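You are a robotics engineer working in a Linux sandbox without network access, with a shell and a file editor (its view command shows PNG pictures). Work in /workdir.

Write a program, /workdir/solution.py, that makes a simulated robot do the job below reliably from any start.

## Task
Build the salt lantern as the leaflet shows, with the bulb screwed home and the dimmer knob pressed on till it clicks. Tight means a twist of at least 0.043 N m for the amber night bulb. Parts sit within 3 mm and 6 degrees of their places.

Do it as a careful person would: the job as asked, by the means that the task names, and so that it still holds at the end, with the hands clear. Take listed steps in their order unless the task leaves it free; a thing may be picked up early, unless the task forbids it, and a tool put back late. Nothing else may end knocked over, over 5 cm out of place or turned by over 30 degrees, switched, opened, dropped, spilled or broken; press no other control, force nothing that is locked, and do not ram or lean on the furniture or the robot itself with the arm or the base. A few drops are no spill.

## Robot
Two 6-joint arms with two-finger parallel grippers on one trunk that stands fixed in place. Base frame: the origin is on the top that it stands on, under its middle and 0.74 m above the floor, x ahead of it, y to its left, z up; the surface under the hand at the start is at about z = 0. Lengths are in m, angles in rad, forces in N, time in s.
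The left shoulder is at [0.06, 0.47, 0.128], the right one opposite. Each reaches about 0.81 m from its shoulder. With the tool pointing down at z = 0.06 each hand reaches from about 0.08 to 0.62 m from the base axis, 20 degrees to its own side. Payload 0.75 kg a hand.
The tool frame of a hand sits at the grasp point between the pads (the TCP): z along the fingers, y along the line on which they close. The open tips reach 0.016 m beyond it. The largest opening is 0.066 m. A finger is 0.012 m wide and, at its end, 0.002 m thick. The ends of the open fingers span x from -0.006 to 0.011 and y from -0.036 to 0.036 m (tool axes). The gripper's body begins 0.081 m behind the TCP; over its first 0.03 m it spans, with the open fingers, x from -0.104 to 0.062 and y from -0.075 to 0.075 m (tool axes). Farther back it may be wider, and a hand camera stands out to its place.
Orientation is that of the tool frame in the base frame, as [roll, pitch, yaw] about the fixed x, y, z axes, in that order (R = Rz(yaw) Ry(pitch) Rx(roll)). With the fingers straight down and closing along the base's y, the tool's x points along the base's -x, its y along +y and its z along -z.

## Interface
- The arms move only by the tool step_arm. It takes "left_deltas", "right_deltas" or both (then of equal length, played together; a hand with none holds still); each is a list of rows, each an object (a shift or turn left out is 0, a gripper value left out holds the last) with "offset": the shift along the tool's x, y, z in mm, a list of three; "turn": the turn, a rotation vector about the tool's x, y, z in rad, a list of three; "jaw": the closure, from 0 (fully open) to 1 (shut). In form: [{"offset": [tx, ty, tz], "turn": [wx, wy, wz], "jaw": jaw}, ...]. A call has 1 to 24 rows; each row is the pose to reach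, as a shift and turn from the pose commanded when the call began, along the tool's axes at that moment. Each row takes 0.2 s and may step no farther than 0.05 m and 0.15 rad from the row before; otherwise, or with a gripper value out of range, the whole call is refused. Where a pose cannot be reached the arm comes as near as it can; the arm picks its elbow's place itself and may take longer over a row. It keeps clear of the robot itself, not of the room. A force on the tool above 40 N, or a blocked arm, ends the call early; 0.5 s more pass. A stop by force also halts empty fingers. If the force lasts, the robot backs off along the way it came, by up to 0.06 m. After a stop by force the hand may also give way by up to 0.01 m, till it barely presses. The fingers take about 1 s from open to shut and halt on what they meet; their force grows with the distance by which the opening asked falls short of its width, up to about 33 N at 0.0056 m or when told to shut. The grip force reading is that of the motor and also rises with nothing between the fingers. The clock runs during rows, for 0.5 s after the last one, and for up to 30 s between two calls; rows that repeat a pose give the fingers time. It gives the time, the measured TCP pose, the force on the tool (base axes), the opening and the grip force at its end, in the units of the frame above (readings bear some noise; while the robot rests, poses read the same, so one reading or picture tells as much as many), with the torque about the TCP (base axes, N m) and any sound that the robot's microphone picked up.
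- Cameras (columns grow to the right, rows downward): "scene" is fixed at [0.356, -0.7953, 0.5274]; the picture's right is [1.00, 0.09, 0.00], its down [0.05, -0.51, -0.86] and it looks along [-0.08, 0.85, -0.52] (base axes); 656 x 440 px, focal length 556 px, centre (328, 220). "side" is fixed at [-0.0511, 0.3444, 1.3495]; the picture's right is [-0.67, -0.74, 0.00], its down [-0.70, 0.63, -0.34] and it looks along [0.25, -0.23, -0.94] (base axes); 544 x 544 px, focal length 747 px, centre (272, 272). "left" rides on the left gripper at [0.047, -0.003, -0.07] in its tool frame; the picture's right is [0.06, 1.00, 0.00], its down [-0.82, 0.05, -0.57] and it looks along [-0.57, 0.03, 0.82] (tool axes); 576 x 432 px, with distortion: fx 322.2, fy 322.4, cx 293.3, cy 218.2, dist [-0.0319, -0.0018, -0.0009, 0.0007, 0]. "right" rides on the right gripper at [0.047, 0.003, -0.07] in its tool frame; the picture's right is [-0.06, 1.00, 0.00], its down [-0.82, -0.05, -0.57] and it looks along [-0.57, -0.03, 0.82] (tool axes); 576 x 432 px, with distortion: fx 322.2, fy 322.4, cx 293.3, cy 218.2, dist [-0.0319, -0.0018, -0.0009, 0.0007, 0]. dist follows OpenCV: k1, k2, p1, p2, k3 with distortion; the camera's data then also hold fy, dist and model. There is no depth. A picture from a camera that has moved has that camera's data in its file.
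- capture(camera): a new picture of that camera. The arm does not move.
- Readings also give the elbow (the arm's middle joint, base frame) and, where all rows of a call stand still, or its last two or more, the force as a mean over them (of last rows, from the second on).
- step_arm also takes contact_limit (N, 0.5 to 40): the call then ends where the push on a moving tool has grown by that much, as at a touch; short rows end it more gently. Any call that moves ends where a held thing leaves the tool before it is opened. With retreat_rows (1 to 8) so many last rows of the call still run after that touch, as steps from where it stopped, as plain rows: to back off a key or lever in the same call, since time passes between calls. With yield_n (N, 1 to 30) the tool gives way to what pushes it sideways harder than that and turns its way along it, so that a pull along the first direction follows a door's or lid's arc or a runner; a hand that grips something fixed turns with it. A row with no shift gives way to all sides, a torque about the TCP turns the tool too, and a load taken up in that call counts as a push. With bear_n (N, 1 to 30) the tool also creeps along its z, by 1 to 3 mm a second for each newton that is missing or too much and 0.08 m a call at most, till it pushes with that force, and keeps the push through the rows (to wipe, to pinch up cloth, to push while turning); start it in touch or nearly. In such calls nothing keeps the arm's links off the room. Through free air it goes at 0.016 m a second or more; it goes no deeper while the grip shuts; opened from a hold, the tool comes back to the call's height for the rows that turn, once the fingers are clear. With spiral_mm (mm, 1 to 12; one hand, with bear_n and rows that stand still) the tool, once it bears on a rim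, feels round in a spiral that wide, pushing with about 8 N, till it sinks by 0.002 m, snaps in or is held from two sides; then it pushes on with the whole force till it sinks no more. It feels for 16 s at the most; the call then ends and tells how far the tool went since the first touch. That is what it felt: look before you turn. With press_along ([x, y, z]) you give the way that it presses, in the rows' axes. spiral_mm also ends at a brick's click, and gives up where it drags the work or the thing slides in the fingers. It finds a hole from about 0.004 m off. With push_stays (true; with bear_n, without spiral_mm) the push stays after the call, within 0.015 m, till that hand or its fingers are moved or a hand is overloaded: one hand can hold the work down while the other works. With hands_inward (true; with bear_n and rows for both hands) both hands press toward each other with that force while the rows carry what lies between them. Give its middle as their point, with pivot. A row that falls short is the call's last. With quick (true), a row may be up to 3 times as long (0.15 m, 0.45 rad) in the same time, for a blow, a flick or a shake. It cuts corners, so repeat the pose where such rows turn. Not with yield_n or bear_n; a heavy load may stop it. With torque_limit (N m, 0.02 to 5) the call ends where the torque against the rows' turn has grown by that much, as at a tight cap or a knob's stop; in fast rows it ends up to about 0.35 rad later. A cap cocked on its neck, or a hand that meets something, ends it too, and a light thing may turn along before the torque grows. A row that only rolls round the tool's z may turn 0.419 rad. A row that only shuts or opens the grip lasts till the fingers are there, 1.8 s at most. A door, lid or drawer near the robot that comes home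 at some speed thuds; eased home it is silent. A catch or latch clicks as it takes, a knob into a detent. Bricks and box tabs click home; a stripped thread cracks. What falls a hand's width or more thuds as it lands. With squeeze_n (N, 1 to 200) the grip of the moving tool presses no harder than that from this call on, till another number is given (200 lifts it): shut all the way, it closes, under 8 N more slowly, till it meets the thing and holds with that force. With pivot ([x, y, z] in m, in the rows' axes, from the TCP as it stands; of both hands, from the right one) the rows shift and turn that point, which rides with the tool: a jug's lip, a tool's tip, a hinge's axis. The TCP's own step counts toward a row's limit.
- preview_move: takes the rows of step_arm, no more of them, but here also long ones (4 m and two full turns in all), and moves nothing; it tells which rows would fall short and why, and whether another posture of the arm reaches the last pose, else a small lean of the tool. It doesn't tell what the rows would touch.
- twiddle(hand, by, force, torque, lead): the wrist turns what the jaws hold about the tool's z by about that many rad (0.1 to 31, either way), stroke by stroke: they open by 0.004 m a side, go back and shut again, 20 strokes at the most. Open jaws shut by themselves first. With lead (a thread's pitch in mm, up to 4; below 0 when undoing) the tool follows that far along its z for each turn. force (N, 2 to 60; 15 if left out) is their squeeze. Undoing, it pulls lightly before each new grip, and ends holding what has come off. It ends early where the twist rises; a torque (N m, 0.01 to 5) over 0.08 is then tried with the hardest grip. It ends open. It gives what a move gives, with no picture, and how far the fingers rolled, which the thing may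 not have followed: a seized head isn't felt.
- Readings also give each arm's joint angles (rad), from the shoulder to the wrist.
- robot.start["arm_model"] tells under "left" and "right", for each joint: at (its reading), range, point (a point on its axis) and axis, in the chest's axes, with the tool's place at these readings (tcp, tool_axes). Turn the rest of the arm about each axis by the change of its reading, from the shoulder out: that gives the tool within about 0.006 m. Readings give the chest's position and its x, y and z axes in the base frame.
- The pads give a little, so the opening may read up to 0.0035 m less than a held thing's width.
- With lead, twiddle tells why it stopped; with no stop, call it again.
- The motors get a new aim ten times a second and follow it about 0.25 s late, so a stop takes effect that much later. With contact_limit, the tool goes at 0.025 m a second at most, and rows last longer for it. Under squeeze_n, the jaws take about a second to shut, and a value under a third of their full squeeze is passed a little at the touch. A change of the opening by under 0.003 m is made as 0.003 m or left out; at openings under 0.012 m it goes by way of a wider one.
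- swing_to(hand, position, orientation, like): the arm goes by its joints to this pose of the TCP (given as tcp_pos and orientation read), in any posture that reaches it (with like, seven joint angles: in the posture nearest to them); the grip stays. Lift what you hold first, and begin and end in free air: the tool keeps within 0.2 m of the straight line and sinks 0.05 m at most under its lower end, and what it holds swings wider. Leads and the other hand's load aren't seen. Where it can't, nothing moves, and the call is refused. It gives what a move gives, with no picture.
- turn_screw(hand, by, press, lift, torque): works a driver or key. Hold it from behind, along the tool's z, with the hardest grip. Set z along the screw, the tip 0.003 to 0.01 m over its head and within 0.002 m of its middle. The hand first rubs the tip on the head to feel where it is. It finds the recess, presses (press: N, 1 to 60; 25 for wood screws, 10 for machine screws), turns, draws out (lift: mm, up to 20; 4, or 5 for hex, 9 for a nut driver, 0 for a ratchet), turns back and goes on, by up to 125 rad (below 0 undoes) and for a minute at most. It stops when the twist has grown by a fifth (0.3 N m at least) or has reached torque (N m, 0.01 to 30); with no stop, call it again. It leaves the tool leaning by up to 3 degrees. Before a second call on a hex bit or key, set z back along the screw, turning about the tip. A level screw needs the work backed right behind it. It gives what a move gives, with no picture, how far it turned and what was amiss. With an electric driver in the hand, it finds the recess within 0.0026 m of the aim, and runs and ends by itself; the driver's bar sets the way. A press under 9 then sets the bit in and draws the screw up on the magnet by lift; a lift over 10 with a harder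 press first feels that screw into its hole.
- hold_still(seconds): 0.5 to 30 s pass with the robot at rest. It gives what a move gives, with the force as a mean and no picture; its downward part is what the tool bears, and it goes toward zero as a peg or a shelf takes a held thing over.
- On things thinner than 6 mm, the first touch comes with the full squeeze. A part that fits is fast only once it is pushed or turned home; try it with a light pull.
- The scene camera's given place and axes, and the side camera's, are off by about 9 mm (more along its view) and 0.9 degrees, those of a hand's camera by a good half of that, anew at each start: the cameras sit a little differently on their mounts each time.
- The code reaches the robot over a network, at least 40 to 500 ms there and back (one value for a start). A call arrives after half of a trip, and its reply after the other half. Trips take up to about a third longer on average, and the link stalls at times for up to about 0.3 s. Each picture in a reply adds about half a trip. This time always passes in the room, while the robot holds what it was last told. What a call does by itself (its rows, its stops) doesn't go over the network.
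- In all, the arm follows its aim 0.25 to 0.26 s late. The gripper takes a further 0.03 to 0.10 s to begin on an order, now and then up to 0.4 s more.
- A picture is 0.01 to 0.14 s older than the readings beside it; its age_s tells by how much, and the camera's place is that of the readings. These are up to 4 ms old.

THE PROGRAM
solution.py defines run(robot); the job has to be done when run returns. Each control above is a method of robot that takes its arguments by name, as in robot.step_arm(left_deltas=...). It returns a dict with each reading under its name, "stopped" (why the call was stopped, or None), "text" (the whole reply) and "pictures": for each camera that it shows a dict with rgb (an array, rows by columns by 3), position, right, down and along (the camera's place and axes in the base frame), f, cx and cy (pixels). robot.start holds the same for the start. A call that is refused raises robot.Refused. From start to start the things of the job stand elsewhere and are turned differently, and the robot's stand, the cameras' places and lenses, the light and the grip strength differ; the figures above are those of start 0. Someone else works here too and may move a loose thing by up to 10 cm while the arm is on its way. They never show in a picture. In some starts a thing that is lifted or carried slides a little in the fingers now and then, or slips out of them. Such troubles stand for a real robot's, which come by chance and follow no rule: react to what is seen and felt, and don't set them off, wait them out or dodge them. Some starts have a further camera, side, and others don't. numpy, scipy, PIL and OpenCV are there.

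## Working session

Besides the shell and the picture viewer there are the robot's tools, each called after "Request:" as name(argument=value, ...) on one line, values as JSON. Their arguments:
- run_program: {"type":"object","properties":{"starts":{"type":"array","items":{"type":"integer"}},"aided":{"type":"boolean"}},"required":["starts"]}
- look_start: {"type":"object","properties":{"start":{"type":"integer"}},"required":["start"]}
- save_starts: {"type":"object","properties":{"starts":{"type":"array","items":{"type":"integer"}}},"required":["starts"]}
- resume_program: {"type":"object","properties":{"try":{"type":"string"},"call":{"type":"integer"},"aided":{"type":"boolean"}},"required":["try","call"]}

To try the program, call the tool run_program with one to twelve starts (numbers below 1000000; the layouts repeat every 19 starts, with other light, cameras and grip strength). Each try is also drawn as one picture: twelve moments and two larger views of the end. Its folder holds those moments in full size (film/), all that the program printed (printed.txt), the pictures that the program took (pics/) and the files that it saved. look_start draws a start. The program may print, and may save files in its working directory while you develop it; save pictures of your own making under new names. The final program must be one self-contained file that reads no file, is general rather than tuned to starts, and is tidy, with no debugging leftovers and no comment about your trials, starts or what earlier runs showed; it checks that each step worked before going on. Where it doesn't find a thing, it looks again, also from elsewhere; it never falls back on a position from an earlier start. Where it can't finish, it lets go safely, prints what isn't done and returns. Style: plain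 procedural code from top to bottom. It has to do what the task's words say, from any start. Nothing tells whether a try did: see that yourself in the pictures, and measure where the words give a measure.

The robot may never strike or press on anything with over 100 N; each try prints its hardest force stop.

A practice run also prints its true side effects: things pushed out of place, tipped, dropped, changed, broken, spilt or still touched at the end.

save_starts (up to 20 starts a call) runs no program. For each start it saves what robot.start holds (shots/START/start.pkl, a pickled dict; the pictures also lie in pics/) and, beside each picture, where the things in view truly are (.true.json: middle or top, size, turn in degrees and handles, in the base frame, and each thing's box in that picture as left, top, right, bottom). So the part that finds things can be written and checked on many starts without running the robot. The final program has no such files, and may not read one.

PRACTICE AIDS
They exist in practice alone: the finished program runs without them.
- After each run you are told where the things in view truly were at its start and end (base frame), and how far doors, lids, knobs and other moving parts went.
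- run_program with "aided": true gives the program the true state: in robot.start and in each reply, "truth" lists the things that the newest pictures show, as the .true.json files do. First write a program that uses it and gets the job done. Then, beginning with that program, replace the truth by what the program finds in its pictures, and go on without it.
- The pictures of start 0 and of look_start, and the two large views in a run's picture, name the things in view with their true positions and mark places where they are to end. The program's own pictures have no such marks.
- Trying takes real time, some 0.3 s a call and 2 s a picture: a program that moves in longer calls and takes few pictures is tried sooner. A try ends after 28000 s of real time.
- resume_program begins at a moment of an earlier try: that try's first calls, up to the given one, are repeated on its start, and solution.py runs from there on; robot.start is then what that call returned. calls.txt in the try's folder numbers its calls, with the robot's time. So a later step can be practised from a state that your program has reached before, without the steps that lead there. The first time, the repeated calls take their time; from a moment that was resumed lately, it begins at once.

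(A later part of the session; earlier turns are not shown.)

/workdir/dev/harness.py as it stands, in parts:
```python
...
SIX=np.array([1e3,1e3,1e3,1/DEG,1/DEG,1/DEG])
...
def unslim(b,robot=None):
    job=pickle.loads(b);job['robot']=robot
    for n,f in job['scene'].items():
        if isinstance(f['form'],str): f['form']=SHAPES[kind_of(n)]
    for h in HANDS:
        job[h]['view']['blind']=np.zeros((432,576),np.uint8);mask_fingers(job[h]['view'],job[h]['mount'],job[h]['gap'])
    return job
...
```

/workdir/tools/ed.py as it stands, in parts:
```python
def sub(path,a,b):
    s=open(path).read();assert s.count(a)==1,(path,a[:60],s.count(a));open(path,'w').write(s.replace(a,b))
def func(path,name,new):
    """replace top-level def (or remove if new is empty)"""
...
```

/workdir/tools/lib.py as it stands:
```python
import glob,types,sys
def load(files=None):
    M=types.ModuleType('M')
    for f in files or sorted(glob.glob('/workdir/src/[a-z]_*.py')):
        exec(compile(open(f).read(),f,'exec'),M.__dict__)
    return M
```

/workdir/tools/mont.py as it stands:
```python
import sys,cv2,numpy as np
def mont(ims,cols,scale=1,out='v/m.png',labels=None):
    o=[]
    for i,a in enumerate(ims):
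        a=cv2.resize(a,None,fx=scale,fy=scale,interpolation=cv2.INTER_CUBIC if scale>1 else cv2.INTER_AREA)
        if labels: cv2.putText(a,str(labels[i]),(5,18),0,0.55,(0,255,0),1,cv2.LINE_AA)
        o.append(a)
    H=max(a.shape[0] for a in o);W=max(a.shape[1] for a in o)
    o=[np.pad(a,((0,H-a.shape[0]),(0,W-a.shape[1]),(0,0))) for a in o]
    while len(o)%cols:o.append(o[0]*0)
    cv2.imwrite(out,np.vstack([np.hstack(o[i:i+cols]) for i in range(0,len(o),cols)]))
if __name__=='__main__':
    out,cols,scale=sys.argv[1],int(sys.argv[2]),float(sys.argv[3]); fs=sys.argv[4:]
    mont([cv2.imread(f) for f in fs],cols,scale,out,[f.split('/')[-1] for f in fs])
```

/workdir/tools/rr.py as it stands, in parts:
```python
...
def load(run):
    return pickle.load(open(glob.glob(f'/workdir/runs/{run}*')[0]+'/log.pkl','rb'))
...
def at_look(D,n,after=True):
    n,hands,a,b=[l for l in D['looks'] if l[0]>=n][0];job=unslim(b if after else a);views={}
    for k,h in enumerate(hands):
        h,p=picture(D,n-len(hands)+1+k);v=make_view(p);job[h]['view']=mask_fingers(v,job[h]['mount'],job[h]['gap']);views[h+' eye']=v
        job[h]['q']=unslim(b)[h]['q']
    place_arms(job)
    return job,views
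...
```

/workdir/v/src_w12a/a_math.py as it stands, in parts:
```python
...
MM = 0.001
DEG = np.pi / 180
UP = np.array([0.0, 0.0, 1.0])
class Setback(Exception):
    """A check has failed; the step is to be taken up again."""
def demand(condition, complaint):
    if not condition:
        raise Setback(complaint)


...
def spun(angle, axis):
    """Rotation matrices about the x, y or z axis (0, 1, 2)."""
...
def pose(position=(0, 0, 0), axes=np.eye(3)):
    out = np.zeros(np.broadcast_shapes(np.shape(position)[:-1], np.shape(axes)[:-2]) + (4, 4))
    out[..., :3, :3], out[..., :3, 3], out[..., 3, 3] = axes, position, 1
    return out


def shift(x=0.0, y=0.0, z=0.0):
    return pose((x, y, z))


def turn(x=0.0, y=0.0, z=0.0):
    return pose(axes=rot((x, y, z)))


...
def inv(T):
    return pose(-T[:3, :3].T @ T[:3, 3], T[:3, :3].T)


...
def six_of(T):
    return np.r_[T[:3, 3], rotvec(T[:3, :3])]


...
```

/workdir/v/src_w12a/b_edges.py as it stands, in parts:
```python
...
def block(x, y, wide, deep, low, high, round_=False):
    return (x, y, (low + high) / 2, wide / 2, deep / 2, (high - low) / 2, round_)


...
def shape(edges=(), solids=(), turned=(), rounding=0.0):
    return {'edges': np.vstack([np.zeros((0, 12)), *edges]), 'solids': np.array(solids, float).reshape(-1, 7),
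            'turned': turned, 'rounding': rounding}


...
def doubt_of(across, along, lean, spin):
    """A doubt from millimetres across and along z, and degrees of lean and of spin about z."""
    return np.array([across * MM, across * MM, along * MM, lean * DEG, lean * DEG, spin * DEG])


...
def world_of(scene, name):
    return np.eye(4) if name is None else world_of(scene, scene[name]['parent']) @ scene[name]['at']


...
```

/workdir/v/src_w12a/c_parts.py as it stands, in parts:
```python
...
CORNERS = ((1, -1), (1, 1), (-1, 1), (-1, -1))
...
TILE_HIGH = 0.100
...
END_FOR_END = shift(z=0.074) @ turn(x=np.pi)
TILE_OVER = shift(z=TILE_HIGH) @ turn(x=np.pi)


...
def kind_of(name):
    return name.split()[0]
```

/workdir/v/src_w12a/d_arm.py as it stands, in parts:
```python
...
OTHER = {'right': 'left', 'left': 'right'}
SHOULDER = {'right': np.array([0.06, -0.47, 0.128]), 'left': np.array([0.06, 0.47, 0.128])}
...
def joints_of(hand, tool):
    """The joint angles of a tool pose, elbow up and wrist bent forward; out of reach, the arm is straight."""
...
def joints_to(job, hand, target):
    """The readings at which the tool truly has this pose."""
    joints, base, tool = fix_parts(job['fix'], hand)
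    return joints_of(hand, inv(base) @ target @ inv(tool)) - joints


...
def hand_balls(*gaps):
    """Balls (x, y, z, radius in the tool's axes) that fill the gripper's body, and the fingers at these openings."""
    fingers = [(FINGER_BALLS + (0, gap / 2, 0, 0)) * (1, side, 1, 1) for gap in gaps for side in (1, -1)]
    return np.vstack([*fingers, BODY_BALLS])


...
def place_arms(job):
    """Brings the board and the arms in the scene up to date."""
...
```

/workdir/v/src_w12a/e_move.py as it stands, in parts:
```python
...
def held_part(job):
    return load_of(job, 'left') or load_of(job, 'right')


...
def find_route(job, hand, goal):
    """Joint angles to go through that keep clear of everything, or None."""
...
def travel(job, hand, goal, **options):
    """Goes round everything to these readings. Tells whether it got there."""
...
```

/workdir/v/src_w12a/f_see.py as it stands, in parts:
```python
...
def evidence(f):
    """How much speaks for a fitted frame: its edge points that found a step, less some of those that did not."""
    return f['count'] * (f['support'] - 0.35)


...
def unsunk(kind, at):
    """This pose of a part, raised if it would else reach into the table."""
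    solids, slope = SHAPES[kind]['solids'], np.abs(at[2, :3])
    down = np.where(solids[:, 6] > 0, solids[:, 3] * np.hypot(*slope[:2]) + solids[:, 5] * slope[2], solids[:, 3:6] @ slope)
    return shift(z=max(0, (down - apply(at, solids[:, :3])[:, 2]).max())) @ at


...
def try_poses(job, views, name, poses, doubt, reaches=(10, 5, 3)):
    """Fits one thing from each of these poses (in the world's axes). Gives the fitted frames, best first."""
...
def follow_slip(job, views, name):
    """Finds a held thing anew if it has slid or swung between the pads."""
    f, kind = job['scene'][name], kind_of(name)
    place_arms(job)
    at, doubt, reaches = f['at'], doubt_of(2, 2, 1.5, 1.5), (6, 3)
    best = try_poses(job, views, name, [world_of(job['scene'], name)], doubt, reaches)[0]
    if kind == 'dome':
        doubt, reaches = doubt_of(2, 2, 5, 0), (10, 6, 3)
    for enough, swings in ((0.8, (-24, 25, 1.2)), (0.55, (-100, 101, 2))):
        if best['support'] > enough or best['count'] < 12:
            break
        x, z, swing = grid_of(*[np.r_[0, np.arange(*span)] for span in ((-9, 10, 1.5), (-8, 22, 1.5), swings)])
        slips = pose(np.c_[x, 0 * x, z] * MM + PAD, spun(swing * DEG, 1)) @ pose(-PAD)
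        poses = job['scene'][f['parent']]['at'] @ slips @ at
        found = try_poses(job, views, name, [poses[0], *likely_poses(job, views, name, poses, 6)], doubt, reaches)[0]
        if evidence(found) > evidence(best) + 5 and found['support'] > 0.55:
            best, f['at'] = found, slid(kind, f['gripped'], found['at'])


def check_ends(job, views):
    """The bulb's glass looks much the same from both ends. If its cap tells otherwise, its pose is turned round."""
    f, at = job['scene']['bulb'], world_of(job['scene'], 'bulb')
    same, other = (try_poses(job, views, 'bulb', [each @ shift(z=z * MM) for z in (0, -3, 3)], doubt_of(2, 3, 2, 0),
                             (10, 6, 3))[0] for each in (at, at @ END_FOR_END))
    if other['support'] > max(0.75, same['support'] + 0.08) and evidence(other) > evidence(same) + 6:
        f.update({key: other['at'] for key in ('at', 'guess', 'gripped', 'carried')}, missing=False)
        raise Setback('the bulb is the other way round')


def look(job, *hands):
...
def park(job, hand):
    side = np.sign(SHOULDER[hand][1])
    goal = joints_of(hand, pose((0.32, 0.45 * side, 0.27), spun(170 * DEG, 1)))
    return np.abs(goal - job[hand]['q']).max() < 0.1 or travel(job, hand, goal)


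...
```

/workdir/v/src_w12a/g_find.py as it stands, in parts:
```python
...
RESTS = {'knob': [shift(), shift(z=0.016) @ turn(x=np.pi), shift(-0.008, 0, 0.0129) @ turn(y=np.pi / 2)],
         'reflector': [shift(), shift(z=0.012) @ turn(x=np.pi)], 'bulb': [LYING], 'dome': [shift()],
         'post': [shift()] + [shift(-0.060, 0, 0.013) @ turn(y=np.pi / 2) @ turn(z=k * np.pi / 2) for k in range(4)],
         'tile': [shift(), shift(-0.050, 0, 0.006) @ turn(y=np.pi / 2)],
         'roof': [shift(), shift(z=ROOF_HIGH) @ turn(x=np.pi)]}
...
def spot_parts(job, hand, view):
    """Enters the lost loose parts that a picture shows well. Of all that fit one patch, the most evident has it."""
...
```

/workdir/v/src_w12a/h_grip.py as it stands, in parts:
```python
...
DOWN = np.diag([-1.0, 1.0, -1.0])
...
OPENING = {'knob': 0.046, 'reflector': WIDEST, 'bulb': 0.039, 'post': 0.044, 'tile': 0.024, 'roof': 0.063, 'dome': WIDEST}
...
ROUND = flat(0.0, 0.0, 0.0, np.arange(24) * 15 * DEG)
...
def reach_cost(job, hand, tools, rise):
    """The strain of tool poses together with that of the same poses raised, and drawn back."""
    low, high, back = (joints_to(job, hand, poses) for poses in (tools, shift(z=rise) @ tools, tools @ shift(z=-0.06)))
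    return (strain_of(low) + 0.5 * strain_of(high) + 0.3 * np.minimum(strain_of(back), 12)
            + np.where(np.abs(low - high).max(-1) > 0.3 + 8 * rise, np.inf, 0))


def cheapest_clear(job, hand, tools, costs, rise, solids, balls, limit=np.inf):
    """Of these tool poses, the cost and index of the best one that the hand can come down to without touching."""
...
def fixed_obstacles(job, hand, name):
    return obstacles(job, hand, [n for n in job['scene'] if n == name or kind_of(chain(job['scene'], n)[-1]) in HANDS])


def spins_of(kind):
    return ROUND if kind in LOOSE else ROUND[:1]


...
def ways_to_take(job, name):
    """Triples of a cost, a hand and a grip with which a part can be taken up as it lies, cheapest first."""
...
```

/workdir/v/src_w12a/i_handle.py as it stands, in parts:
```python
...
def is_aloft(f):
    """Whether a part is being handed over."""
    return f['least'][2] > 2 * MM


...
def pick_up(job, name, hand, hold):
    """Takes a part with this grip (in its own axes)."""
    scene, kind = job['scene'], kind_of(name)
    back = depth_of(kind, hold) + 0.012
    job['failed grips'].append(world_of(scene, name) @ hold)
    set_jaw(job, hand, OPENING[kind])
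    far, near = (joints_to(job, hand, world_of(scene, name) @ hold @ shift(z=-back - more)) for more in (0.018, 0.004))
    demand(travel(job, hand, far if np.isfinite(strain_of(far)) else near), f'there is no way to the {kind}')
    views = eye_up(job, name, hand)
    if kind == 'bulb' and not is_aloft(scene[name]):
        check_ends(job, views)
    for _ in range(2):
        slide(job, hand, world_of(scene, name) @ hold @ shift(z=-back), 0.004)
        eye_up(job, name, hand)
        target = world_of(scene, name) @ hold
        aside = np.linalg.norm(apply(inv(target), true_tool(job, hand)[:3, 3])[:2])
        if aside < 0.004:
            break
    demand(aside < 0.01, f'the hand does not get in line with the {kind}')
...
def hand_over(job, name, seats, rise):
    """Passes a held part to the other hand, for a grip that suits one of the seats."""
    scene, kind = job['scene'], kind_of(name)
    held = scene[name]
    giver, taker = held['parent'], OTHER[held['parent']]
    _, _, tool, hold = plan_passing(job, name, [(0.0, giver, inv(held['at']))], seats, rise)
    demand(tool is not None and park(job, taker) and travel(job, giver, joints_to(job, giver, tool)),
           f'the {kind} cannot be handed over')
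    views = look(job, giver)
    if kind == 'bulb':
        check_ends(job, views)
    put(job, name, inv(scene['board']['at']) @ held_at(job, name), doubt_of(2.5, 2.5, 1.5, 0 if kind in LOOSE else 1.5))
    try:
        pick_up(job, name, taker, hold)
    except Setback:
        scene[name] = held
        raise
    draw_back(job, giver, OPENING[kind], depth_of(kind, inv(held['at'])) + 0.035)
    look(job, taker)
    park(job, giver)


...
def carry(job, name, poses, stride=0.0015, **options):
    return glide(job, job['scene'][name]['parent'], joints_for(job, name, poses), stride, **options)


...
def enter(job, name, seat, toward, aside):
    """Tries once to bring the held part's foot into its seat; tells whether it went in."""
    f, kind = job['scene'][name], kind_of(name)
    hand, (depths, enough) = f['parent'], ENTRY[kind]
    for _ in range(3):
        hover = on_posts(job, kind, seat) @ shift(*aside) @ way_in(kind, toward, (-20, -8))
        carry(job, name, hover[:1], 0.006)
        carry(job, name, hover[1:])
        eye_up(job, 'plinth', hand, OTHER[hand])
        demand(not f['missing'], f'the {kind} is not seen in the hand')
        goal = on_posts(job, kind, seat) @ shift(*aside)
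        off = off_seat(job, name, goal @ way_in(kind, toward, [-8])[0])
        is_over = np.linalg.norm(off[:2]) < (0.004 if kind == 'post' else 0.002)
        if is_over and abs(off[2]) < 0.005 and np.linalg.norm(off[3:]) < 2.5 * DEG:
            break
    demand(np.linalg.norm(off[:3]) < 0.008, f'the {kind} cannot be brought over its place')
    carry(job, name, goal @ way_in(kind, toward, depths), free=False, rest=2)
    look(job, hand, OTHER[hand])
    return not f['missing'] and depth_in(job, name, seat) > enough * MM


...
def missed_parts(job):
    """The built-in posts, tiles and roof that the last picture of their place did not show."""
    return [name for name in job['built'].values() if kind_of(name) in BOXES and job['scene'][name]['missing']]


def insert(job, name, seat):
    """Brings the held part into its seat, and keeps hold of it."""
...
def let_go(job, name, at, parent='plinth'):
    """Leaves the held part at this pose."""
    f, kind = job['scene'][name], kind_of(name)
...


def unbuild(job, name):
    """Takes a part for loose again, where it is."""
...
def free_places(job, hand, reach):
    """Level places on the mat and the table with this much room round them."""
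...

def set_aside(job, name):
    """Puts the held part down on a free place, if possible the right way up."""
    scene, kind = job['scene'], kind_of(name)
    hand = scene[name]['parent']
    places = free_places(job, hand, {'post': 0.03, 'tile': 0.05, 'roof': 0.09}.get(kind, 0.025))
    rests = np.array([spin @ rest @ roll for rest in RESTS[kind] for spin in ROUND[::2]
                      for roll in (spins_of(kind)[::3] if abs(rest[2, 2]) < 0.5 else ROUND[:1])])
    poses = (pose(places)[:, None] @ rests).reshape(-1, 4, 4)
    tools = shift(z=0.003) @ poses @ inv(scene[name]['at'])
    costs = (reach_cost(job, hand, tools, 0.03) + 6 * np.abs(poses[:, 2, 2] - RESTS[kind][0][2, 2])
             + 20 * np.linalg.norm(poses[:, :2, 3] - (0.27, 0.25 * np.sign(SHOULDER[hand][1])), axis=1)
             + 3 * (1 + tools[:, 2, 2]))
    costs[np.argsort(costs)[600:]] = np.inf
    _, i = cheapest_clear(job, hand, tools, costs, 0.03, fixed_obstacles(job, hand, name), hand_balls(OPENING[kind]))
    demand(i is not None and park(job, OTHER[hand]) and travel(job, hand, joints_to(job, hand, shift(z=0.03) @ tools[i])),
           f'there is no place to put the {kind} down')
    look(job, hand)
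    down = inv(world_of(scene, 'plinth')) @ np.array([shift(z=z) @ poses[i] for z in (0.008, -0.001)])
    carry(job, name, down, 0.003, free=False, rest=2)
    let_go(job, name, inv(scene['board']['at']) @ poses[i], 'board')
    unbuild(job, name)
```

```bash
cd /workdir && cat src/g_find.py src/g_hunt.py
```

```text
# ---------------------------------------------------------------- finding the loose parts

LOOSE = ('dome', 'reflector', 'bulb', 'knob')
LYING = shift(-0.030, 0, 0.013) @ turn(y=np.pi / 2)
RESTS = {'knob': [shift(), shift(z=0.016) @ turn(x=np.pi), shift(-0.008, 0, 0.0129) @ turn(y=np.pi / 2)],
         'reflector': [shift(), shift(z=0.012) @ turn(x=np.pi)], 'bulb': [LYING], 'dome': [shift()],
         'post': [shift()] + [shift(-0.060, 0, 0.013) @ turn(y=np.pi / 2) @ turn(z=k * np.pi / 2) for k in range(4)],
         'tile': [shift(), shift(-0.050, 0, 0.006) @ turn(y=np.pi / 2)],
         'roof': [shift(), shift(z=ROOF_HIGH) @ turn(x=np.pi)]}
TABLE = (-0.02, 0.66, -0.58, 0.45)


def loose_marks(name):
    """The outline of a part from above, over the place where it rests."""
    if name == 'bulb':
        side = [(z - 0.030, r) for r, z in BULB_GLASS]
        return pit(side + [(x, -y) for x, y in reversed(side)], 0.013, 3 * MM)
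    rings = {'dome': [(0.018, 0.027, 40)], 'knob': [(0.016, 0.0125, 24)],
             'reflector': [(0.012, 0.026, 40), (0.012, 0.022, 20), (0.004, 0.011, 20)]}[name]
    return np.vstack([circle(0, 0, *ring) for ring in rings])


def patch_of(view, camera, name, at):
    """A mask of a round part's patch in the picture."""
    pixels = project(view, apply(inv(camera) @ at, SHAPES[name]['turned'][0][0]))
    mask = np.zeros_like(view['blind'])
    return cv2.fillConvexPoly(mask, cv2.convexHull(np.int32(np.rint(np.clip(pixels, -999, 999)))), 1)


def hue_share(view, camera, name, at):
    """The share of a part's patch in the picture that has its colour (salmon for the dome, else yellow) or glares."""
    inside = (cv2.erode(patch_of(view, camera, name, at), None) > 0) & (view['blind'] == 0)
    red, green, blue = np.log(view['image'][inside] + 6).T
    if not len(red):
        return 0.0
    salmon = (red - green > 0.28) & (green - blue < 1.6 * (red - green))
    return np.mean(salmon if name == 'dome' else (green - blue > 0.42) & ~salmon | (green > np.log(235)))


def level_at(job, point):
    """The height of what lies under a point, and how far the point is inside the mat's edge."""
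    scene = job['scene']
    if 'plinth' in scene:
        x, y, _ = apply(inv(world_of(scene, 'plinth')), point)
        if abs(x) < 0.082 and abs(y + 0.018) < 0.1:
            return MAT_TOP + PLINTH_HIGH, 1.0
    x, y, _ = apply(inv(scene['board']['at']), point)
    inside = min(0.140 - abs(x), 0.420 - abs(y))
    return MAT_TOP * (inside > 0), inside


def resting(job, name, at):
    """A pose found for a part, set down on what lies under it, and the doubt about that."""
    middle = apply(at, (0, 0, 0.030 if name == 'bulb' else 0))
    level, inside = level_at(job, middle)
    astride = -0.025 < inside < 0.008
    if name == 'bulb':
        return (flat(*middle[:2], level, np.arctan2(at[1, 2], at[0, 2])) @ LYING,
                np.array([(3 if astride else 0.7) * MM, 5 * MM, 5 * MM, 15 * DEG, (8 if astride else 2) * DEG, 0]))
    if astride:
        return shift(*middle[:2], 0.004), doubt_of(5, 2, 7, 0)
    return shift(*middle[:2], level), doubt_of(5, 0.5, 1, 0)


def is_taken(job, point):
    """Whether one of the known things, other than the loose parts, fills this place."""
    others = [name for name, f in job['scene'].items() if name in (*LOOSE, 'room', 'leaflet') or f.get('missing')]
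    return depth_to(obstacles(job, None, others), point[None])[0] < 0.003


def look_alikes(job, hand, view, name):
    """The fitted frames of all that looks like this loose part in a picture."""
    eye = hand + ' eye'
    camera, board = world_of(job['scene'], eye), job['scene']['board']['at']
    yaws = np.arange(0, 360, 7.5) * DEG if name == 'bulb' else [0.0]
    for place in search(view, camera, loose_marks(name), 0.004, yaws, TABLE, 14, cell=1.5 * MM):
        at, doubt = resting(job, name, place @ LYING if name == 'bulb' else place)
        middle = apply(at, (0, 0, 0.036 if name == 'bulb' else 0.009))
        if hue_share(view, camera, name, at) > 0.3 and not is_taken(job, middle):
            f = try_poses(job, {eye: view}, name, [at, at @ END_FOR_END] if name == 'bulb' else [at], doubt, (6, 4, 3))[0]
            if f['support'] > 0.6 and hue_share(view, camera, name, board @ f['at']) > 0.45:
                yield f


def spot_parts(job, hand, view):
    """Enters the lost loose parts that a picture shows well. Of all that fit one patch, the most evident has it."""
    scene = job['scene']
    camera, board = world_of(scene, hand + ' eye'), scene['board']['at']
    found = [(name, f) for name in LOOSE if name not in job['built'].values() for f in look_alikes(job, hand, view, name)]
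    claimed = [patch_of(view, camera, name, world_of(scene, name)) for name in LOOSE if is_known(job, name)]
    for name, f in sorted(found, key=lambda pair: -evidence(pair[1])):
        mask = patch_of(view, camera, name, board @ f['at'])
        if all((mask & other).sum() <= 0.4 * min(mask.sum(), other.sum()) for other in claimed):
            claimed.append(mask)
            shown = share_seen(job, hand, camera, apply(board @ f['at'], SHAPES[name]['turned'][0][0][::5]))
            if is_lost(job, name) and f['support'] > {'knob': 0.8}.get(name, 0.74) and shown > 0.7:
                note_part(job, name, f)


def note_part(job, name, f):
    put(job, name, unsunk(name, f['at']), f['doubt'], least=np.minimum(f['doubt'], doubt_of(2, 1, 3, 0)))


def find_leaflet(job, hand, view):
    """The leaflet leans beyond the mat. Its edges and its last picture tell where."""
    board = job['scene']['board']['at']
    x, y, yaw = grid_of(np.arange(0.145, 0.2, 0.004), np.arange(-0.15, 0.15, 0.004), np.arange(-4, 5) * DEG)
    poses = board @ flat(x, y, 0.0, yaw)
    rows = SHAPES['leaflet']['edges'][::2]
    seen = inv(world_of(job['scene'], hand + ' eye')) @ poses
    pixels = project(view, apply(seen, rows[:, :3]))
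    way = project(view, apply(seen, rows[:, :3] + MM * rows[:, 3:6])) - pixels
    scores = edge_score(view, pixels, way[..., ::-1] * (1, -1), 5)
    picks = best_few(scores, poses[:, :3, 3], 0.012, 6)
    best = try_poses(job, {hand + ' eye': view}, 'leaflet', poses[picks], doubt_of(5, 3, 1, 1.5))[0]
    return best if best['support'] > 0.86 and best['count'] > 110 else None


def patch(x0, x1, y0, y1, z=0.01):
    return np.column_stack(grid_of(np.linspace(x0, x1, 4), np.linspace(y0, y1, 4), [z]))


def is_known(job, name):
    return name in job['scene'] and not job['scene'][name]['missing']


def is_lost(job, name):
    return not is_known(job, name) and name not in job['built'].values() and name != held_part(job)


def look_over(job, hand, spots, avoid):
    """Looks down on the spots from a new place and enters the lost things that it finds."""
    if not go_to_look(job, hand, spots, (0.36, 0.31, 0.41), np.array([78, 66, 55]) * DEG, avoid=avoid):
        return
    view = look(job, hand)[hand + ' eye']
    avoid.append(world_of(job['scene'], hand + ' eye')[:3, 3])
    if is_lost(job, 'plinth'):
        find_plinth(job, hand, view)
    if any(is_lost(job, name) for name in LOOSE):
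        spot_parts(job, hand, view)


def find_things(job, names, first=None):
    """Searches the table, beginning round the point first, till the named things are known."""
    board = job['scene']['board']['at']
    patches = [patch(-0.14, 0.12, -0.12, 0.12), patch(-0.24, 0.06, -0.43, -0.17), patch(-0.04, 0.24, -0.45, -0.2),
               patch(-0.29, -0.1, -0.2, 0.1), patch(0.05, 0.22, -0.28, -0.05), patch(-0.29, -0.08, 0.0, 0.3),
               patch(-0.1, 0.2, 0.05, 0.4)]
    patches = [apply(board, p) for p in patches]
    if first is not None:
        patches = [patch(-0.11, 0.11, -0.11, 0.11) + first * (1, 1, 0)] * 2 + patches
    avoid = []
    for spots in patches * 2:
        if all(is_known(job, name) for name in names):
            break
        hand = 'right' if spots[:, 1].mean() < 0.13 else 'left'
        park(job, OTHER[hand])
        look_over(job, hand, spots, avoid)
    return all(is_known(job, name) for name in names)


def learn_arm(job, hand):
    """Looks at the plinth from several sides, first from afar, so as to learn how the arm's readings are off."""
    spots = apply(world_of(job['scene'], 'plinth'), patch(-0.08, 0.08, -0.1, 0.08, 0.0))
    toward = np.arctan2(*(spots.mean(0) - SHOULDER[hand])[1::-1])
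    found = 0
    for distances, heights, bearings in (((0.36, 0.32), (70, 60, 50), (0, -20, 20)),
                                         ((0.30, 0.34), (50, 60), (40, 20, 60)),
                                         ((0.28, 0.32), (45, 55), (-40, -20, -60)),
                                         ((0.26, 0.30), (80, 70, 60), (0, 180, 90, -90)),
                                         ((0.38, 0.34), (55, 45), (20, -20, 0))):
        if found < 3 and go_to_look(job, hand, spots, distances, np.array(heights) * DEG, toward + np.array(bearings) * DEG):
            look(job, hand)
            found += job[hand]['located']
    return found >= 2


def survey(job):
    """Calibrates the cameras and finds the board, the leaflet, the plinth and the loose parts."""
    scene = job['scene']
    for hand in HANDS:
        renew_aim(job, hand)
        if not calibrate_camera(job, hand):
            park(job, hand)
            calibrate_camera(job, hand)
    park(job, 'left')
    avoid = []
    for y in (-0.1, -0.05, -0.18, 0.0, -0.1):
        if find_board(job, 'right', job['right']['view']):
            break
        go_to_look(job, 'right', patch(0.22, 0.44, y - 0.1, y + 0.1), (0.38, 0.34), np.array([80, 70]) * DEG, avoid=avoid)
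        take_view(job, 'right')
        place_arms(job)
        avoid.append(world_of(scene, 'right eye')[:3, 3])
    demand('board' in scene, 'the board is not to be found')
    put(job, 'leaflet', shift(0.160), 0.0)
    scene['leaflet'].update(use=0, margin=0.005, form=leaflet_shape(0.33))
    avoid = []
    spots = on_board(job, *patch(-0.03, 0.12, -0.24, 0.0), *patch(0.15, 0.22, -0.28, -0.03, 0.1))
    for _ in range(4):
        go_to_look(job, 'right', spots, (0.38, 0.34), np.array([70, 60, 50]) * DEG, np.arange(-1, 4) * 20 * DEG, avoid)
        view = look(job, 'right')['right eye']
        avoid.append(world_of(scene, 'right eye')[:3, 3])
        found = find_leaflet(job, 'right', view)
        if found:
            scene['leaflet'].update(at=found['at'], form=SHAPES['leaflet'])
            break
    find_things(job, ('plinth',) + LOOSE)
    demand(is_known(job, 'plinth'), 'the plinth is not to be found')
    for hand in ('left', 'right'):
        park(job, OTHER[hand])
        demand(learn_arm(job, hand), f'the {hand} camera does not find the kit')
# ---------------------------------------------------------------- finding a part that has fallen
# A shot is a camera's pose with its view. A fallen part may lie in any attitude, so several shots are used at once.

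BOXES = {'post': (0.013, 0.013, POST_HIGH / 2), 'tile': (0.006, 0.045, TILE_HIGH / 2), 'roof': (0.073, 0.073, ROOF_HIGH / 2)}


def still_life(job, shots):
    """A copy of the job without the arms and the lost parts, with the shots as cameras; and their views."""
    scene = {name: dict(f) for name, f in job['scene'].items()
             if kind_of(chain(job['scene'], name)[-1]) not in HANDS and not (name in PARTS and is_lost(job, name))}
    scene.update({f'shot {k}': frame(camera) for k, (camera, _) in enumerate(shots)})
    return {**job, 'scene': scene}, {f'shot {k}': view for k, (_, view) in enumerate(shots)}


def unexplained(scene, eye, view):
    """The view with the edges of the known things, and all of the leaflet, blotted out."""
    blind, back = view['blind'].copy(), inv(world_of(scene, eye))
    for name, (points, pixels, normals) in visible_edges(scene, eye, view).items():
        along = normals[:, ::-1] * (1, -1) * 0.0025 * view['focal'][0] / apply(back @ world_of(scene, name), points)[:, 2:]
        cv2.polylines(blind, np.int32(np.rint(np.stack([pixels - along, pixels + along], 1))), False, 1, 4)
    sheet = apply(back @ world_of(scene, 'leaflet'), SHAPES['leaflet']['edges'][:, :3])
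    if (sheet[:, 2] > 0.03).any():
        cv2.fillConvexPoly(blind, cv2.convexHull(np.int32(project(view, sheet[sheet[:, 2] > 0.03]))), 1)
    return {**{key: value for key, value in view.items() if isinstance(key, str)}, 'blind': blind}


def long_edges(view, count):
    """The ends, in pixels, of the longest straight edges that are not blotted out."""
    planes = cv2.split(np.uint8(np.clip(view['image'], 0, 255)))
    lines = [cv2.createLineSegmentDetector().detect(plane)[0] for plane in (planes[0], planes[2])]
    ends = np.vstack([np.zeros((1, 2, 2))] + [found.reshape(-1, 2, 2) for found in lines if found is not None])
    pixels = ends[:, :1] + np.linspace(0, 1, 12)[:, None] * (ends[:, 1:] - ends[:, :1])
    way = np.broadcast_to(ends[:, 1:] - ends[:, :1], pixels.shape)
    scores = np.linalg.norm(way[:, 0], axis=1) * edge_score(view, pixels, way[..., ::-1] * (1, -1), 3)
    return ends[best_few(scores, ends.mean(1), 4, count)]


def clearness(shot, points, tangents, slack):
    """How clear an edge each of these points (world's axes) lies on."""
    camera, view = shot
    pixels = project(view, apply(inv(camera), points))
    way = project(view, apply(inv(camera), points + 0.1 * MM * tangents)) - pixels
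    return edge_score(view, pixels[..., None, :], way[..., None, ::-1] * (1, -1), slack)


def edges_in_space(shots):
    """The two ends of straight edges that the shots agree on."""
    heights = np.column_stack(grid_of(*[np.arange(0.002, 0.16, 0.003)] * 2))[..., None]
    for shot in shots:
        for pixels in long_edges(shot[1], 10):
            ends = on_level(shot[1], shot[0], pixels, heights)
            way = ends[:, 1:] - ends[:, :1]
            points = ends[:, :1] + np.linspace(0, 1, 10)[:, None] * way
            scores = sum(clearness(other, points, unit(way), 3).mean(1) for other in shots if other is not shot)
            scores[np.linalg.norm(way[:, 0], axis=1) > 0.16] = -np.inf
            yield from ends[best_few(scores - heights.sum(1)[:, 0], heights[..., 0], 0.008, 2)]


def box_guesses(kind, shots):
    """Poses of a post, a tile or the roof that have one of its long edges on an edge of the shots, with their scores."""
    half = np.array(BOXES[kind])
    rows = prism(rectangle(0, 0, 2 * half[0], 2 * half[1]), 0, 2 * half[2], 10 * MM)
    tips = [pose(half * (1, 1, 2) - half[axis] * np.eye(3)[axis], np.roll(np.eye(3), 2 - axis, 1))
            for axis in range(3) if half[axis] > 0.04]
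    for ends in edges_in_space(shots):
        along, length = unit(ends[1] - ends[0]), np.linalg.norm(ends[1] - ends[0])
        across = unit(np.cross(along, (0.11, 0.23, 0.97)))
        play = np.clip(half.max() - length / 2, 0, 0.04) + 0.004
        step, roll, flip = grid_of(np.arange(-play, play, 0.003), np.arange(60) * 6 * DEG, (0, np.pi))
        lines = (pose(ends.mean(0), np.column_stack([across, np.cross(along, across), along]))
                 @ flat(0.0, 0.0, step, roll) @ pose(axes=spun(flip, 0)))
        poses = np.vstack([lines @ inv(tip) for tip in tips])
        poses = poses[apply(poses, rows[:, :3])[..., 2].min(1) > -0.004]
        points, axes = apply(poses, rows[:, :3]), np.swapaxes(poses[:, :3, :3], 1, 2)
        scores = np.zeros(len(poses))
        for shot in shots:
            sight = unit(shot[0][:3, 3] - points)
            facing = np.maximum((sight * (rows[:, 6:9] @ axes)).sum(2), (sight * (rows[:, 9:12] @ axes)).sum(2)) > 0.04
            scores += (facing * clearness(shot, points, rows[:, 3:6] @ axes, 3)).sum(1)
        yield from ((scores[i], poses[i]) for i in np.argsort(-scores)[:1])


def box_poses(still, views, kind):
    """The likeliest poses of a post, a tile or the roof, in all the turns that leave its bulk the same."""
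    scene, middle = still['scene'], shift(z=BOXES[kind][2])
    shots = [(world_of(scene, eye), unexplained(scene, eye, view)) for eye, view in views.items()]
    solids = obstacles(still, None)
    guesses = [guess for guess in box_guesses(kind, shots) if depth_to(solids, (guess[1] @ middle)[None, :3, 3])[0] > 0]
    if not guesses:
        return []
    scores, poses = (np.array(column) for column in zip(*guesses))
    turns = [middle @ turn(x=flip) @ turn(z=k * np.pi / 2) @ inv(middle)
             for flip in (0, np.pi)[:1 + (kind != 'tile')] for k in range(4 if kind == 'post' else 1)]
    places = np.c_[(poses @ middle)[:, :3, 3], 0.04 * np.abs(poses[:, :3, 0 if kind == 'tile' else 2])]
    return [poses[i] @ other for i in best_few(scores, places, 0.004, 5) for other in turns]


def round_poses(still, views, kind):
    """The likeliest poses of a round part, in each attitude that it can rest in."""
    poses = []
    for eye, view in views.items():
        camera = world_of(still['scene'], eye)
        for rest in RESTS[kind]:
            points, tangents = outline_of(SHAPES[kind], apply(inv(rest), 0.35 * UP))
            points = apply(rest, points)
            marks = np.c_[points[:, :2], np.full(len(points), points[:, 2].mean()), tangents @ rest[:3, :3].T]
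            yaws = [0.0] if abs(rest[2, 2]) > 0.99 else np.arange(0, 360, 10) * DEG
            for place in search(view, camera, marks[::2], 0.004, yaws, TABLE, 10, cell=1.5 * MM):
                for level in (0.004, RACK_TOP, MAT_TOP + PLINTH_HIGH):
                    at = pose((camera[:3, 3] - place[:3, 3]) * (level - 0.004) / camera[2, 3]) @ place @ rest
                    hues = [hue_share(other, world_of(still['scene'], name), kind, at) for name, other in views.items()]
                    poses.append((np.sum(hues) * (np.sort(hues)[-2] > 0.4), at))
    return [at for hue, at in sorted(poses, key=lambda pair: -pair[0])[:24] if hue]


def hunt(job, name, shots):
    """Enters a lost part if the shots show it."""
    kind = kind_of(name)
    still, views = still_life(job, shots)
    poses = (box_poses if kind in BOXES else round_poses)(still, views, kind)
    solids = obstacles(still, None)
    for f in try_poses(still, views, name, poses, doubt_of(4, 4, 6, 6 * (kind in BOXES)), (8, 4, 3)):
        core = apply(still['scene']['board']['at'] @ f['at'], SHAPES[kind]['solids'][:1, :3])
        if f['support'] > 0.62 and f['count'] > 60 and depth_to(solids, core)[0] > 0:
            at = f['at'] @ TILE_OVER if kind == 'tile' and f['at'][2, 2] < 0 else f['at']
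            put(job, name, unsunk(kind, at), doubt_of(1.5, 1.5, 1.5, 1.5 * (kind in BOXES)))
            job['scene'][name]['fallen'] = True
            return True
    return False


def find_fallen(job, name, last):
    """Looks for a lost part from three sides at a time: first round the point where it was last, then farther off."""
    for x, y in ((0, 0), (0, 0), (-0.12, 0), (0, 0.16), (0, -0.16), (0.1, 0)):
        spots = patch(-0.1, 0.1, -0.1, 0.1, 0.02) + (last[0] + x, last[1] + y, 0)
        hand = 'right' if spots[:, 1].mean() < 0.05 else 'left'
        park(job, OTHER[hand])
        set_jaw(job, hand, WIDEST)
        shots = []
        for heights in ((80, 70, 60), (60, 50, 70), (55, 65, 45)):
            if go_to_look(job, hand, spots, (0.32, 0.28, 0.37), np.array(heights) * DEG, avoid=job['looked from']):
                view = look(job, hand)[hand + ' eye']
                shots.append((world_of(job['scene'], hand + ' eye'), view))
                job['looked from'] = job['looked from'][-3:] + [shots[-1][0][:3, 3]]
        if not is_lost(job, name) or (len(shots) > 1 and hunt(job, name, shots)):
            return True
    return False
```

```bash
cd /workdir && tail -12 runs/037_start116/log.txt | cut -c1-200; cat > tools/t_aside.py <<'EOF'
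import sys;sys.path.insert(0,'/workdir/tools')
from rr import *
D=load('037_start116');l=D['looks'][-1];job=unslim(l[3]);place_arms(job)
name=held_part(job);scene=job['scene'];kind='tile';hand=scene[name]['parent'];print(l[0],name,hand)
places = free_places(job, hand, 0.05);print(len(places),places.round(2).tolist())
rests = np.array([spin @ rest @ roll for rest in RESTS[kind] for spin in ROUND[::2]
                  for roll in (spins_of(kind)[::3] if abs(rest[2, 2]) < 0.5 else ROUND[:1])])
poses = (pose(places)[:, None] @ rests).reshape(-1, 4, 4)
tools = shift(z=0.003) @ poses @ inv(scene[name]['at'])
costs = (reach_cost(job, hand, tools, 0.03) + 6 * np.abs(poses[:, 2, 2] - RESTS[kind][0][2, 2])
         + 20 * np.linalg.norm(poses[:, :2, 3] - (0.27, 0.25 * np.sign(SHOULDER[hand][1])), axis=1)
         + 3 * (1 + tools[:, 2, 2]))
print(np.isfinite(costs).sum(),np.sort(costs)[:5])
costs[np.argsort(costs)[600:]] = np.inf
c,i=cheapest_clear(job, hand, tools, costs, 0.03, fixed_obstacles(job, hand, name), hand_balls(OPENING[kind]));print(c,i)
if i is not None:
    print(poses[i].round(3));r=find_route(job,hand,joints_to(job, hand, shift(z=0.03) @ tools[i]));print(r)
    side=np.sign(SHOULDER[OTHER[hand]][1])
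    print(find_route(job,OTHER[hand],joints_of(OTHER[hand], pose((0.32, 0.45 * side, 0.27), spun(170 * DEG, 1)))))
print(scene['board']['at'][:3,3],world_of(scene,'plinth')[:3,3])
EOF
python3 tools/t_aside.py
```

```text
[1085]    carry off [-16.4 -16.4  38.7  -3.3  -1.9  -4.4] F [  0.7 -19.4  32.8] gap 11.2
[1087] look ('right', 'left') [False, True] board:0.97/164 post1:0.74/103 post2:0.75/12 tile2:0.90/49 plinth:0.99/135
[1087]    look  off [-17.2 -16.2  40.3  -3.2  -2.1  -4.1] slip [ 1.8 -0.  20.9 -0.1 96.3 -0.1] 0.90/49
[1088] SAYS step_arm stopped in row 3 (right hand): the force on the tool passed its limit at 43 N (the readings are from after the stop); the commanded pose is now the measured one stopped in row 3 (
[1088]    carry off [-16.3 -16.   29.3  -2.9   0.   -4.2] F [-1.6  0.2 -0.7] gap 11.2
[1090]    carry off [-11.5 -15.4  40.8  -3.2  -2.7  -2.2] F [ 1.4 -8.2 23.8] gap 11.2
[1092] look ('right', 'left') [False, True] board:0.97/165 post1:0.72/101 post2:0.58/12 tile2:0.87/52 plinth:0.97/134 dome:0.71/24
[1092]    look  off [-11.9 -15.5  41.   -3.1  -2.8  -2.1] slip [ 1.5 -0.  21.3 -0.1 96.4 -0. ] 0.87/52
[1092] SETBACK tile the tile cannot be brought over its place
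[1092] ASIDE tile 2
[1092] SETBACK aside there is no place to put the tile down
[1096] END cpu 271.30
1092 tile 2 right
43 [[0.09, -0.26, 0.0], [0.09, -0.23, 0.0], [0.09, -0.21, 0.0], [0.09, -0.18, 0.0], [0.09, -0.16, 0.0], [0.09, -0.13, 0.0], [0.09, 0.14, 0.0], [0.09, 0.17, 0.0], [0.09, 0.19, 0.0], [0.09, 0.22, 0.0], [0.09, 0.24, 0.0], [0.12, -0.26, 0.0], [0.12, -0.23, 0.0], [0.12, -0.21, 0.0], [0.12, -0.18, 0.0], [0.12, -0.16, 0.0], [0.12, -0.13, 0.0], [0.12, -0.11, 0.0], [0.12, 0.09, 0.0], [0.12, 0.12, 0.0], [0.12, 0.14, 0.0], [0.12, 0.17, 0.0], [0.12, 0.19, 0.0], [0.12, 0.22, 0.0], [0.12, 0.24, 0.0], [0.14, -0.26, 0.0], [0.14, -0.23, 0.0], [0.14, -0.21, 0.0], [0.14, -0.18, 0.0], [0.14, -0.16, 0.0], [0.14, -0.13, 0.0], [0.14, -0.11, 0.0], [0.14, -0.08, 0.0], [0.14, -0.06, 0.0], [0.14, 0.12, 0.0], [0.14, 0.14, 0.0], [0.14, 0.17, 0.0], [0.14, 0.19, 0.0], [0.14, 0.22, 0.0], [0.14, 0.24, 0.0], [0.4, -0.35, 0.01], [0.42, -0.35, 0.01], [0.45, -0.35, 0.01]]
177 [10.7 10.9 11.2 11.2 11.3]
inf None
[0.4 0.  0. ] [ 0.3 -0.   0. ]
```

```bash
cd /workdir && cat > v/ed1.py <<'EOF'
import sys;sys.path.insert(0,'tools')
from ed import *
func('src/f_see.py','check_ends','''
def check_turn(job, views, name):
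    """The bulb's glass looks much the same from both ends, and so does a tile after a quarter turn. If the pictures
    speak for that other turn, it is adopted."""
    f, at = job['scene'][name], world_of(job['scene'], name)
    other_turn, offsets = {'bulb': (END_FOR_END, ((0, 0), (0, -3), (0, 3))),
                           'tile': (TILE_SIDEWAYS, ((0, 0), *5 * np.array(CORNERS)))}[kind_of(name)]
    same, other = (try_poses(job, views, name, [each @ shift(0, y * MM, z * MM) for y, z in offsets], doubt_of(2, 3, 2, 0),
                             (10, 6, 3))[0] for each in (at, at @ other_turn))
    if other['support'] > max(0.75, same['support'] + 0.08) and evidence(other) > evidence(same) + 6:
        f.update({key: other['at'] for key in ('at', 'guess', 'gripped', 'carried')}, missing=False)
        raise Setback(f'the {kind_of(name)} is turned otherwise than it seemed')
''')
sub('src/c_parts.py',"TILE_OVER = shift(z=TILE_HIGH) @ turn(x=np.pi)\n","TILE_SIDEWAYS = shift(z=TILE_HIGH / 2) @ turn(x=np.pi / 2) @ shift(z=-TILE_HIGH / 2)\nTILE_OVER = TILE_SIDEWAYS @ TILE_SIDEWAYS\n")
sub('src/i_handle.py',"""not is_aloft(scene[name]):
        check_ends(job, views)""","""not is_aloft(scene[name]):
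        check_turn(job, views, name)""")
sub('src/i_handle.py',"""    if kind == 'bulb':
        check_ends(job, views)""","""    if kind == 'bulb':
        check_turn(job, views, name)""")
sub('src/i_handle.py',"""        look(job, hand, OTHER[hand])
        demand(not missed_parts(job), 'a part that was built in is not seen in its place')
""","""        views = look(job, hand, OTHER[hand])
        demand(not missed_parts(job), 'a part that was built in is not seen in its place')
        if kind == 'tile':
            check_turn(job, views, name)
""")
sub('src/f_see.py',"""    for enough, swings in ((0.8, (-24, 25, 1.2)), (0.55, (-100, 101, 2))):""","""    widest = 44 if kind == 'tile' else 100
    for enough, swings in ((0.8, (-24, 25, 1.2)), (0.55, (-widest, widest + 1, 2))):""")
func('src/i_handle.py','set_aside','''
def plan_rest(job, name, attitudes):
    """The pose in which the held part is best put down on a free place, in one of these attitudes; or None."""
    f, kind = job['scene'][name], kind_of(name)
    hand = f['parent']
    places = free_places(job, hand, {'post': 0.03, 'tile': 0.05, 'roof': 0.09}.get(kind, 0.025))
    rests = np.array([spin @ rest @ roll for rest in attitudes for spin in ROUND[::2]
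                      for roll in (spins_of(kind)[::3] if abs(rest[2, 2]) < 0.5 else ROUND[:1])])
    poses = (pose(places)[:, None] @ rests).reshape(-1, 4, 4)
    tools = shift(z=0.003) @ poses @ inv(f['at'])
    costs = (reach_cost(job, hand, tools, 0.03) + 6 * np.abs(poses[:, 2, 2] - attitudes[0][2, 2])
             + 20 * np.linalg.norm(poses[:, :2, 3] - (0.27, 0.25 * np.sign(SHOULDER[hand][1])), axis=1)
             + 3 * (1 + tools[:, 2, 2]))
    costs[np.argsort(costs)[600:]] = np.inf
    _, i = cheapest_clear(job, hand, tools, costs, 0.03, fixed_obstacles(job, hand, name), hand_balls(OPENING[kind]))
    return None if i is None else poses[i]


def set_aside(job, name):
    """Puts the held part down: if possible the right way up, at worst as it hangs in the fingers."""
    scene, kind = job['scene'], kind_of(name)
    hand, at = scene[name]['parent'], scene[name]['at']
    rest = plan_rest(job, name, RESTS[kind])
    if rest is None:
        rest = plan_rest(job, name, [unsunk(kind, pose(-UP, DOWN) @ at)])
    demand(rest is not None and park(job, OTHER[hand])
           and travel(job, hand, joints_to(job, hand, shift(z=0.033) @ rest @ inv(at))),
           f'there is no place to put the {kind} down')
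    look(job, hand)
    down = inv(world_of(scene, 'plinth')) @ np.array([shift(z=z) @ rest for z in (0.008, -0.001)])
    carry(job, name, down, 0.003, free=False, rest=2)
    let_go(job, name, inv(scene['board']['at']) @ rest, 'board')
    unbuild(job, name)
''')
EOF
python3 v/ed1.py; grep -n check_ends -r src dev; cat > tools/t_aside.py <<'EOF'
import sys;sys.path.insert(0,'/workdir/tools')
from rr import *
D=load('037_start116');l=D['looks'][-1];job=unslim(l[3]);place_arms(job)
name=held_part(job);scene=job['scene'];kind='tile';hand=scene[name]['parent'];at=scene[name]['at']
print(plan_rest(job,name,RESTS[kind]));r=plan_rest(job, name, [unsunk(kind, pose(-UP, DOWN) @ at)]);print(r.round(3),(r@inv(at)).round(3))
for n in (495,505,559):
    job,views=at_look(D,n)
    try: check_turn(job,views,held_part(job));print('same')
    except Setback as e: print(e,six_of(job['scene'][held_part(job)]['at'])*SIX)
EOF
python3 tools/t_aside.py; bash tools/lg.sh 037_start117 120 175 200
```

```text
None
[[-0.  -0.6 -0.8  0.2]
 [-1.   0.   0.  -0.2]
 [ 0.   0.8 -0.6  0.1]
 [ 0.   0.   0.   1. ]] [[ 1.  -0.   0.   0.1]
 [ 0.  -1.  -0.  -0.2]
 [-0.  -0.  -1.   0.1]
 [ 0.   0.   0.   1. ]]
the tile is turned otherwise than it seemed [-49.1   0.2   2.7 -44.9  44.9 -81.6]
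the tile is turned otherwise than it seemed [-49.4   0.1   2.9 -45.   44.9 -81.6]
the tile is turned otherwise than it seemed [-49.8  -0.2   3.5 -45.5  45.2 -81.3]
[139] FOUND bulb [ 282.6 -542.2 13.6] 0.97/60
[139] SETBACK bulb the bulb seems to lie where the hands cannot take it
[144] look ('right',) [False] board:1.00/31
[146] look ('right',) [False] board:1.00/26
[146] SETBACK bulb the bulb seems to lie where the hands cannot take it
[149] look ('right',) [False] board:0.97/30
[151] look ('right',) [False] board:0.93/14
[153] SETBACK bulb the bulb seems to lie where the hands cannot take it
[156] look ('right',) [False] board:1.00/35
[158] look ('right',) [False] board:1.00/30
[160] look ('right',) [False] 
[160] SETBACK bulb the bulb seems to lie where the hands cannot take it
[163] look ('right',) [False] board:1.00/28
[168] look ('right',) [False] board:0.92/13
[168] SETBACK bulb the bulb seems to lie where the hands cannot take it
[171] look ('right',) [False] board:1.00/38
[173] look ('right',) [False] board:1.00/29
[175] look ('right',) [False] board:1.00/39
[175] SETBACK bulb the bulb seems to lie where the hands cannot take it
```

```bash
cd /workdir && grep MARK runs/037_start117/log.txt | head -12; cat > tools/t_side.py <<'EOF'
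import sys;sys.path.insert(0,'/workdir/tools')
from rr import *
D=load('037_start117')
mk=pickle.load(open('/workdir/runs/037_start117/marks.pkl','rb'))
for l in D['looks']:
    if l[0]>=139 and 'bulb' in unslim(l[3])['scene']: print(l[0]);break
job,views=at_look(D,139)
print(job['scene']['board']['at'][:3,3])
at=np.eye(4)
for k,(n,b) in mk.items():
    j=unslim(b)
    if n>=139 and 'bulb' in j['scene']: print(k,n)
# rebuild from the picture
job['robot']=None
if 'bulb' in job['scene']: job['scene']['bulb']['missing']=True
spot_parts(job,'right',views['right eye'])
print(world_of(job['scene'],'bulb').round(3),job['scene']['bulb']['missing'])
for edge in (0.68,0.71,0.73,0.75,0.8):
    job['scene']['sides']['form']=shape(solids=[block(0.3, 1.13, 3, 1, 0, 2), block(0.3, -edge-0.5, 3, 1, 0, 0.25)])
    w=ways_to_take(job,'bulb');print(edge,len(w),[round(x[0],1) for x in w[:4]])
EOF
python3 tools/t_side.py; python3 - <<'EOF'
from PIL import Image
im=Image.open('/workdir/runs/037_start117/film.png');print(im.size)
EOF
```

```text
[36] MARK step 1 cpu 15.32 wall 110.22
[49] MARK knob held cpu 16.21 wall 129.26
[64] MARK knob in cpu 18.48 wall 165.77
[68] MARK step 2 cpu 18.92 wall 170.36
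[83] MARK step 3 cpu 19.33 wall 194.16
[93] MARK reflector held cpu 20.13 wall 207.29
[107] MARK reflector in cpu 22.58 wall 242.60
[111] MARK step 4 cpu 23.06 wall 249.52
[139] MARK step 5 cpu 43.38 wall 333.22
[146] MARK step 6 cpu 50.21 wall 352.40
[153] MARK step 7 cpu 55.70 wall 370.10
[160] MARK step 8 cpu 59.49 wall 382.80
139
[0.4 0.1 0. ]
[[-0.   0.   1.   0.3]
 [-0.   1.  -0.  -0.5]
 [-1.  -0.  -0.   0. ]
 [ 0.   0.   0.   1. ]] False
0.68 0 []
0.71 8 [np.float64(1.5), np.float64(1.7), np.float64(1.8), np.float64(2.1)]
0.73 22 [np.float64(0.1), np.float64(0.1), np.float64(0.3), np.float64(0.6)]
0.75 22 [np.float64(0.1), np.float64(0.1), np.float64(0.3), np.float64(0.6)]
0.8 27 [np.float64(0.1), np.float64(0.1), np.float64(0.3), np.float64(0.6)]
(1280, 1000)
```

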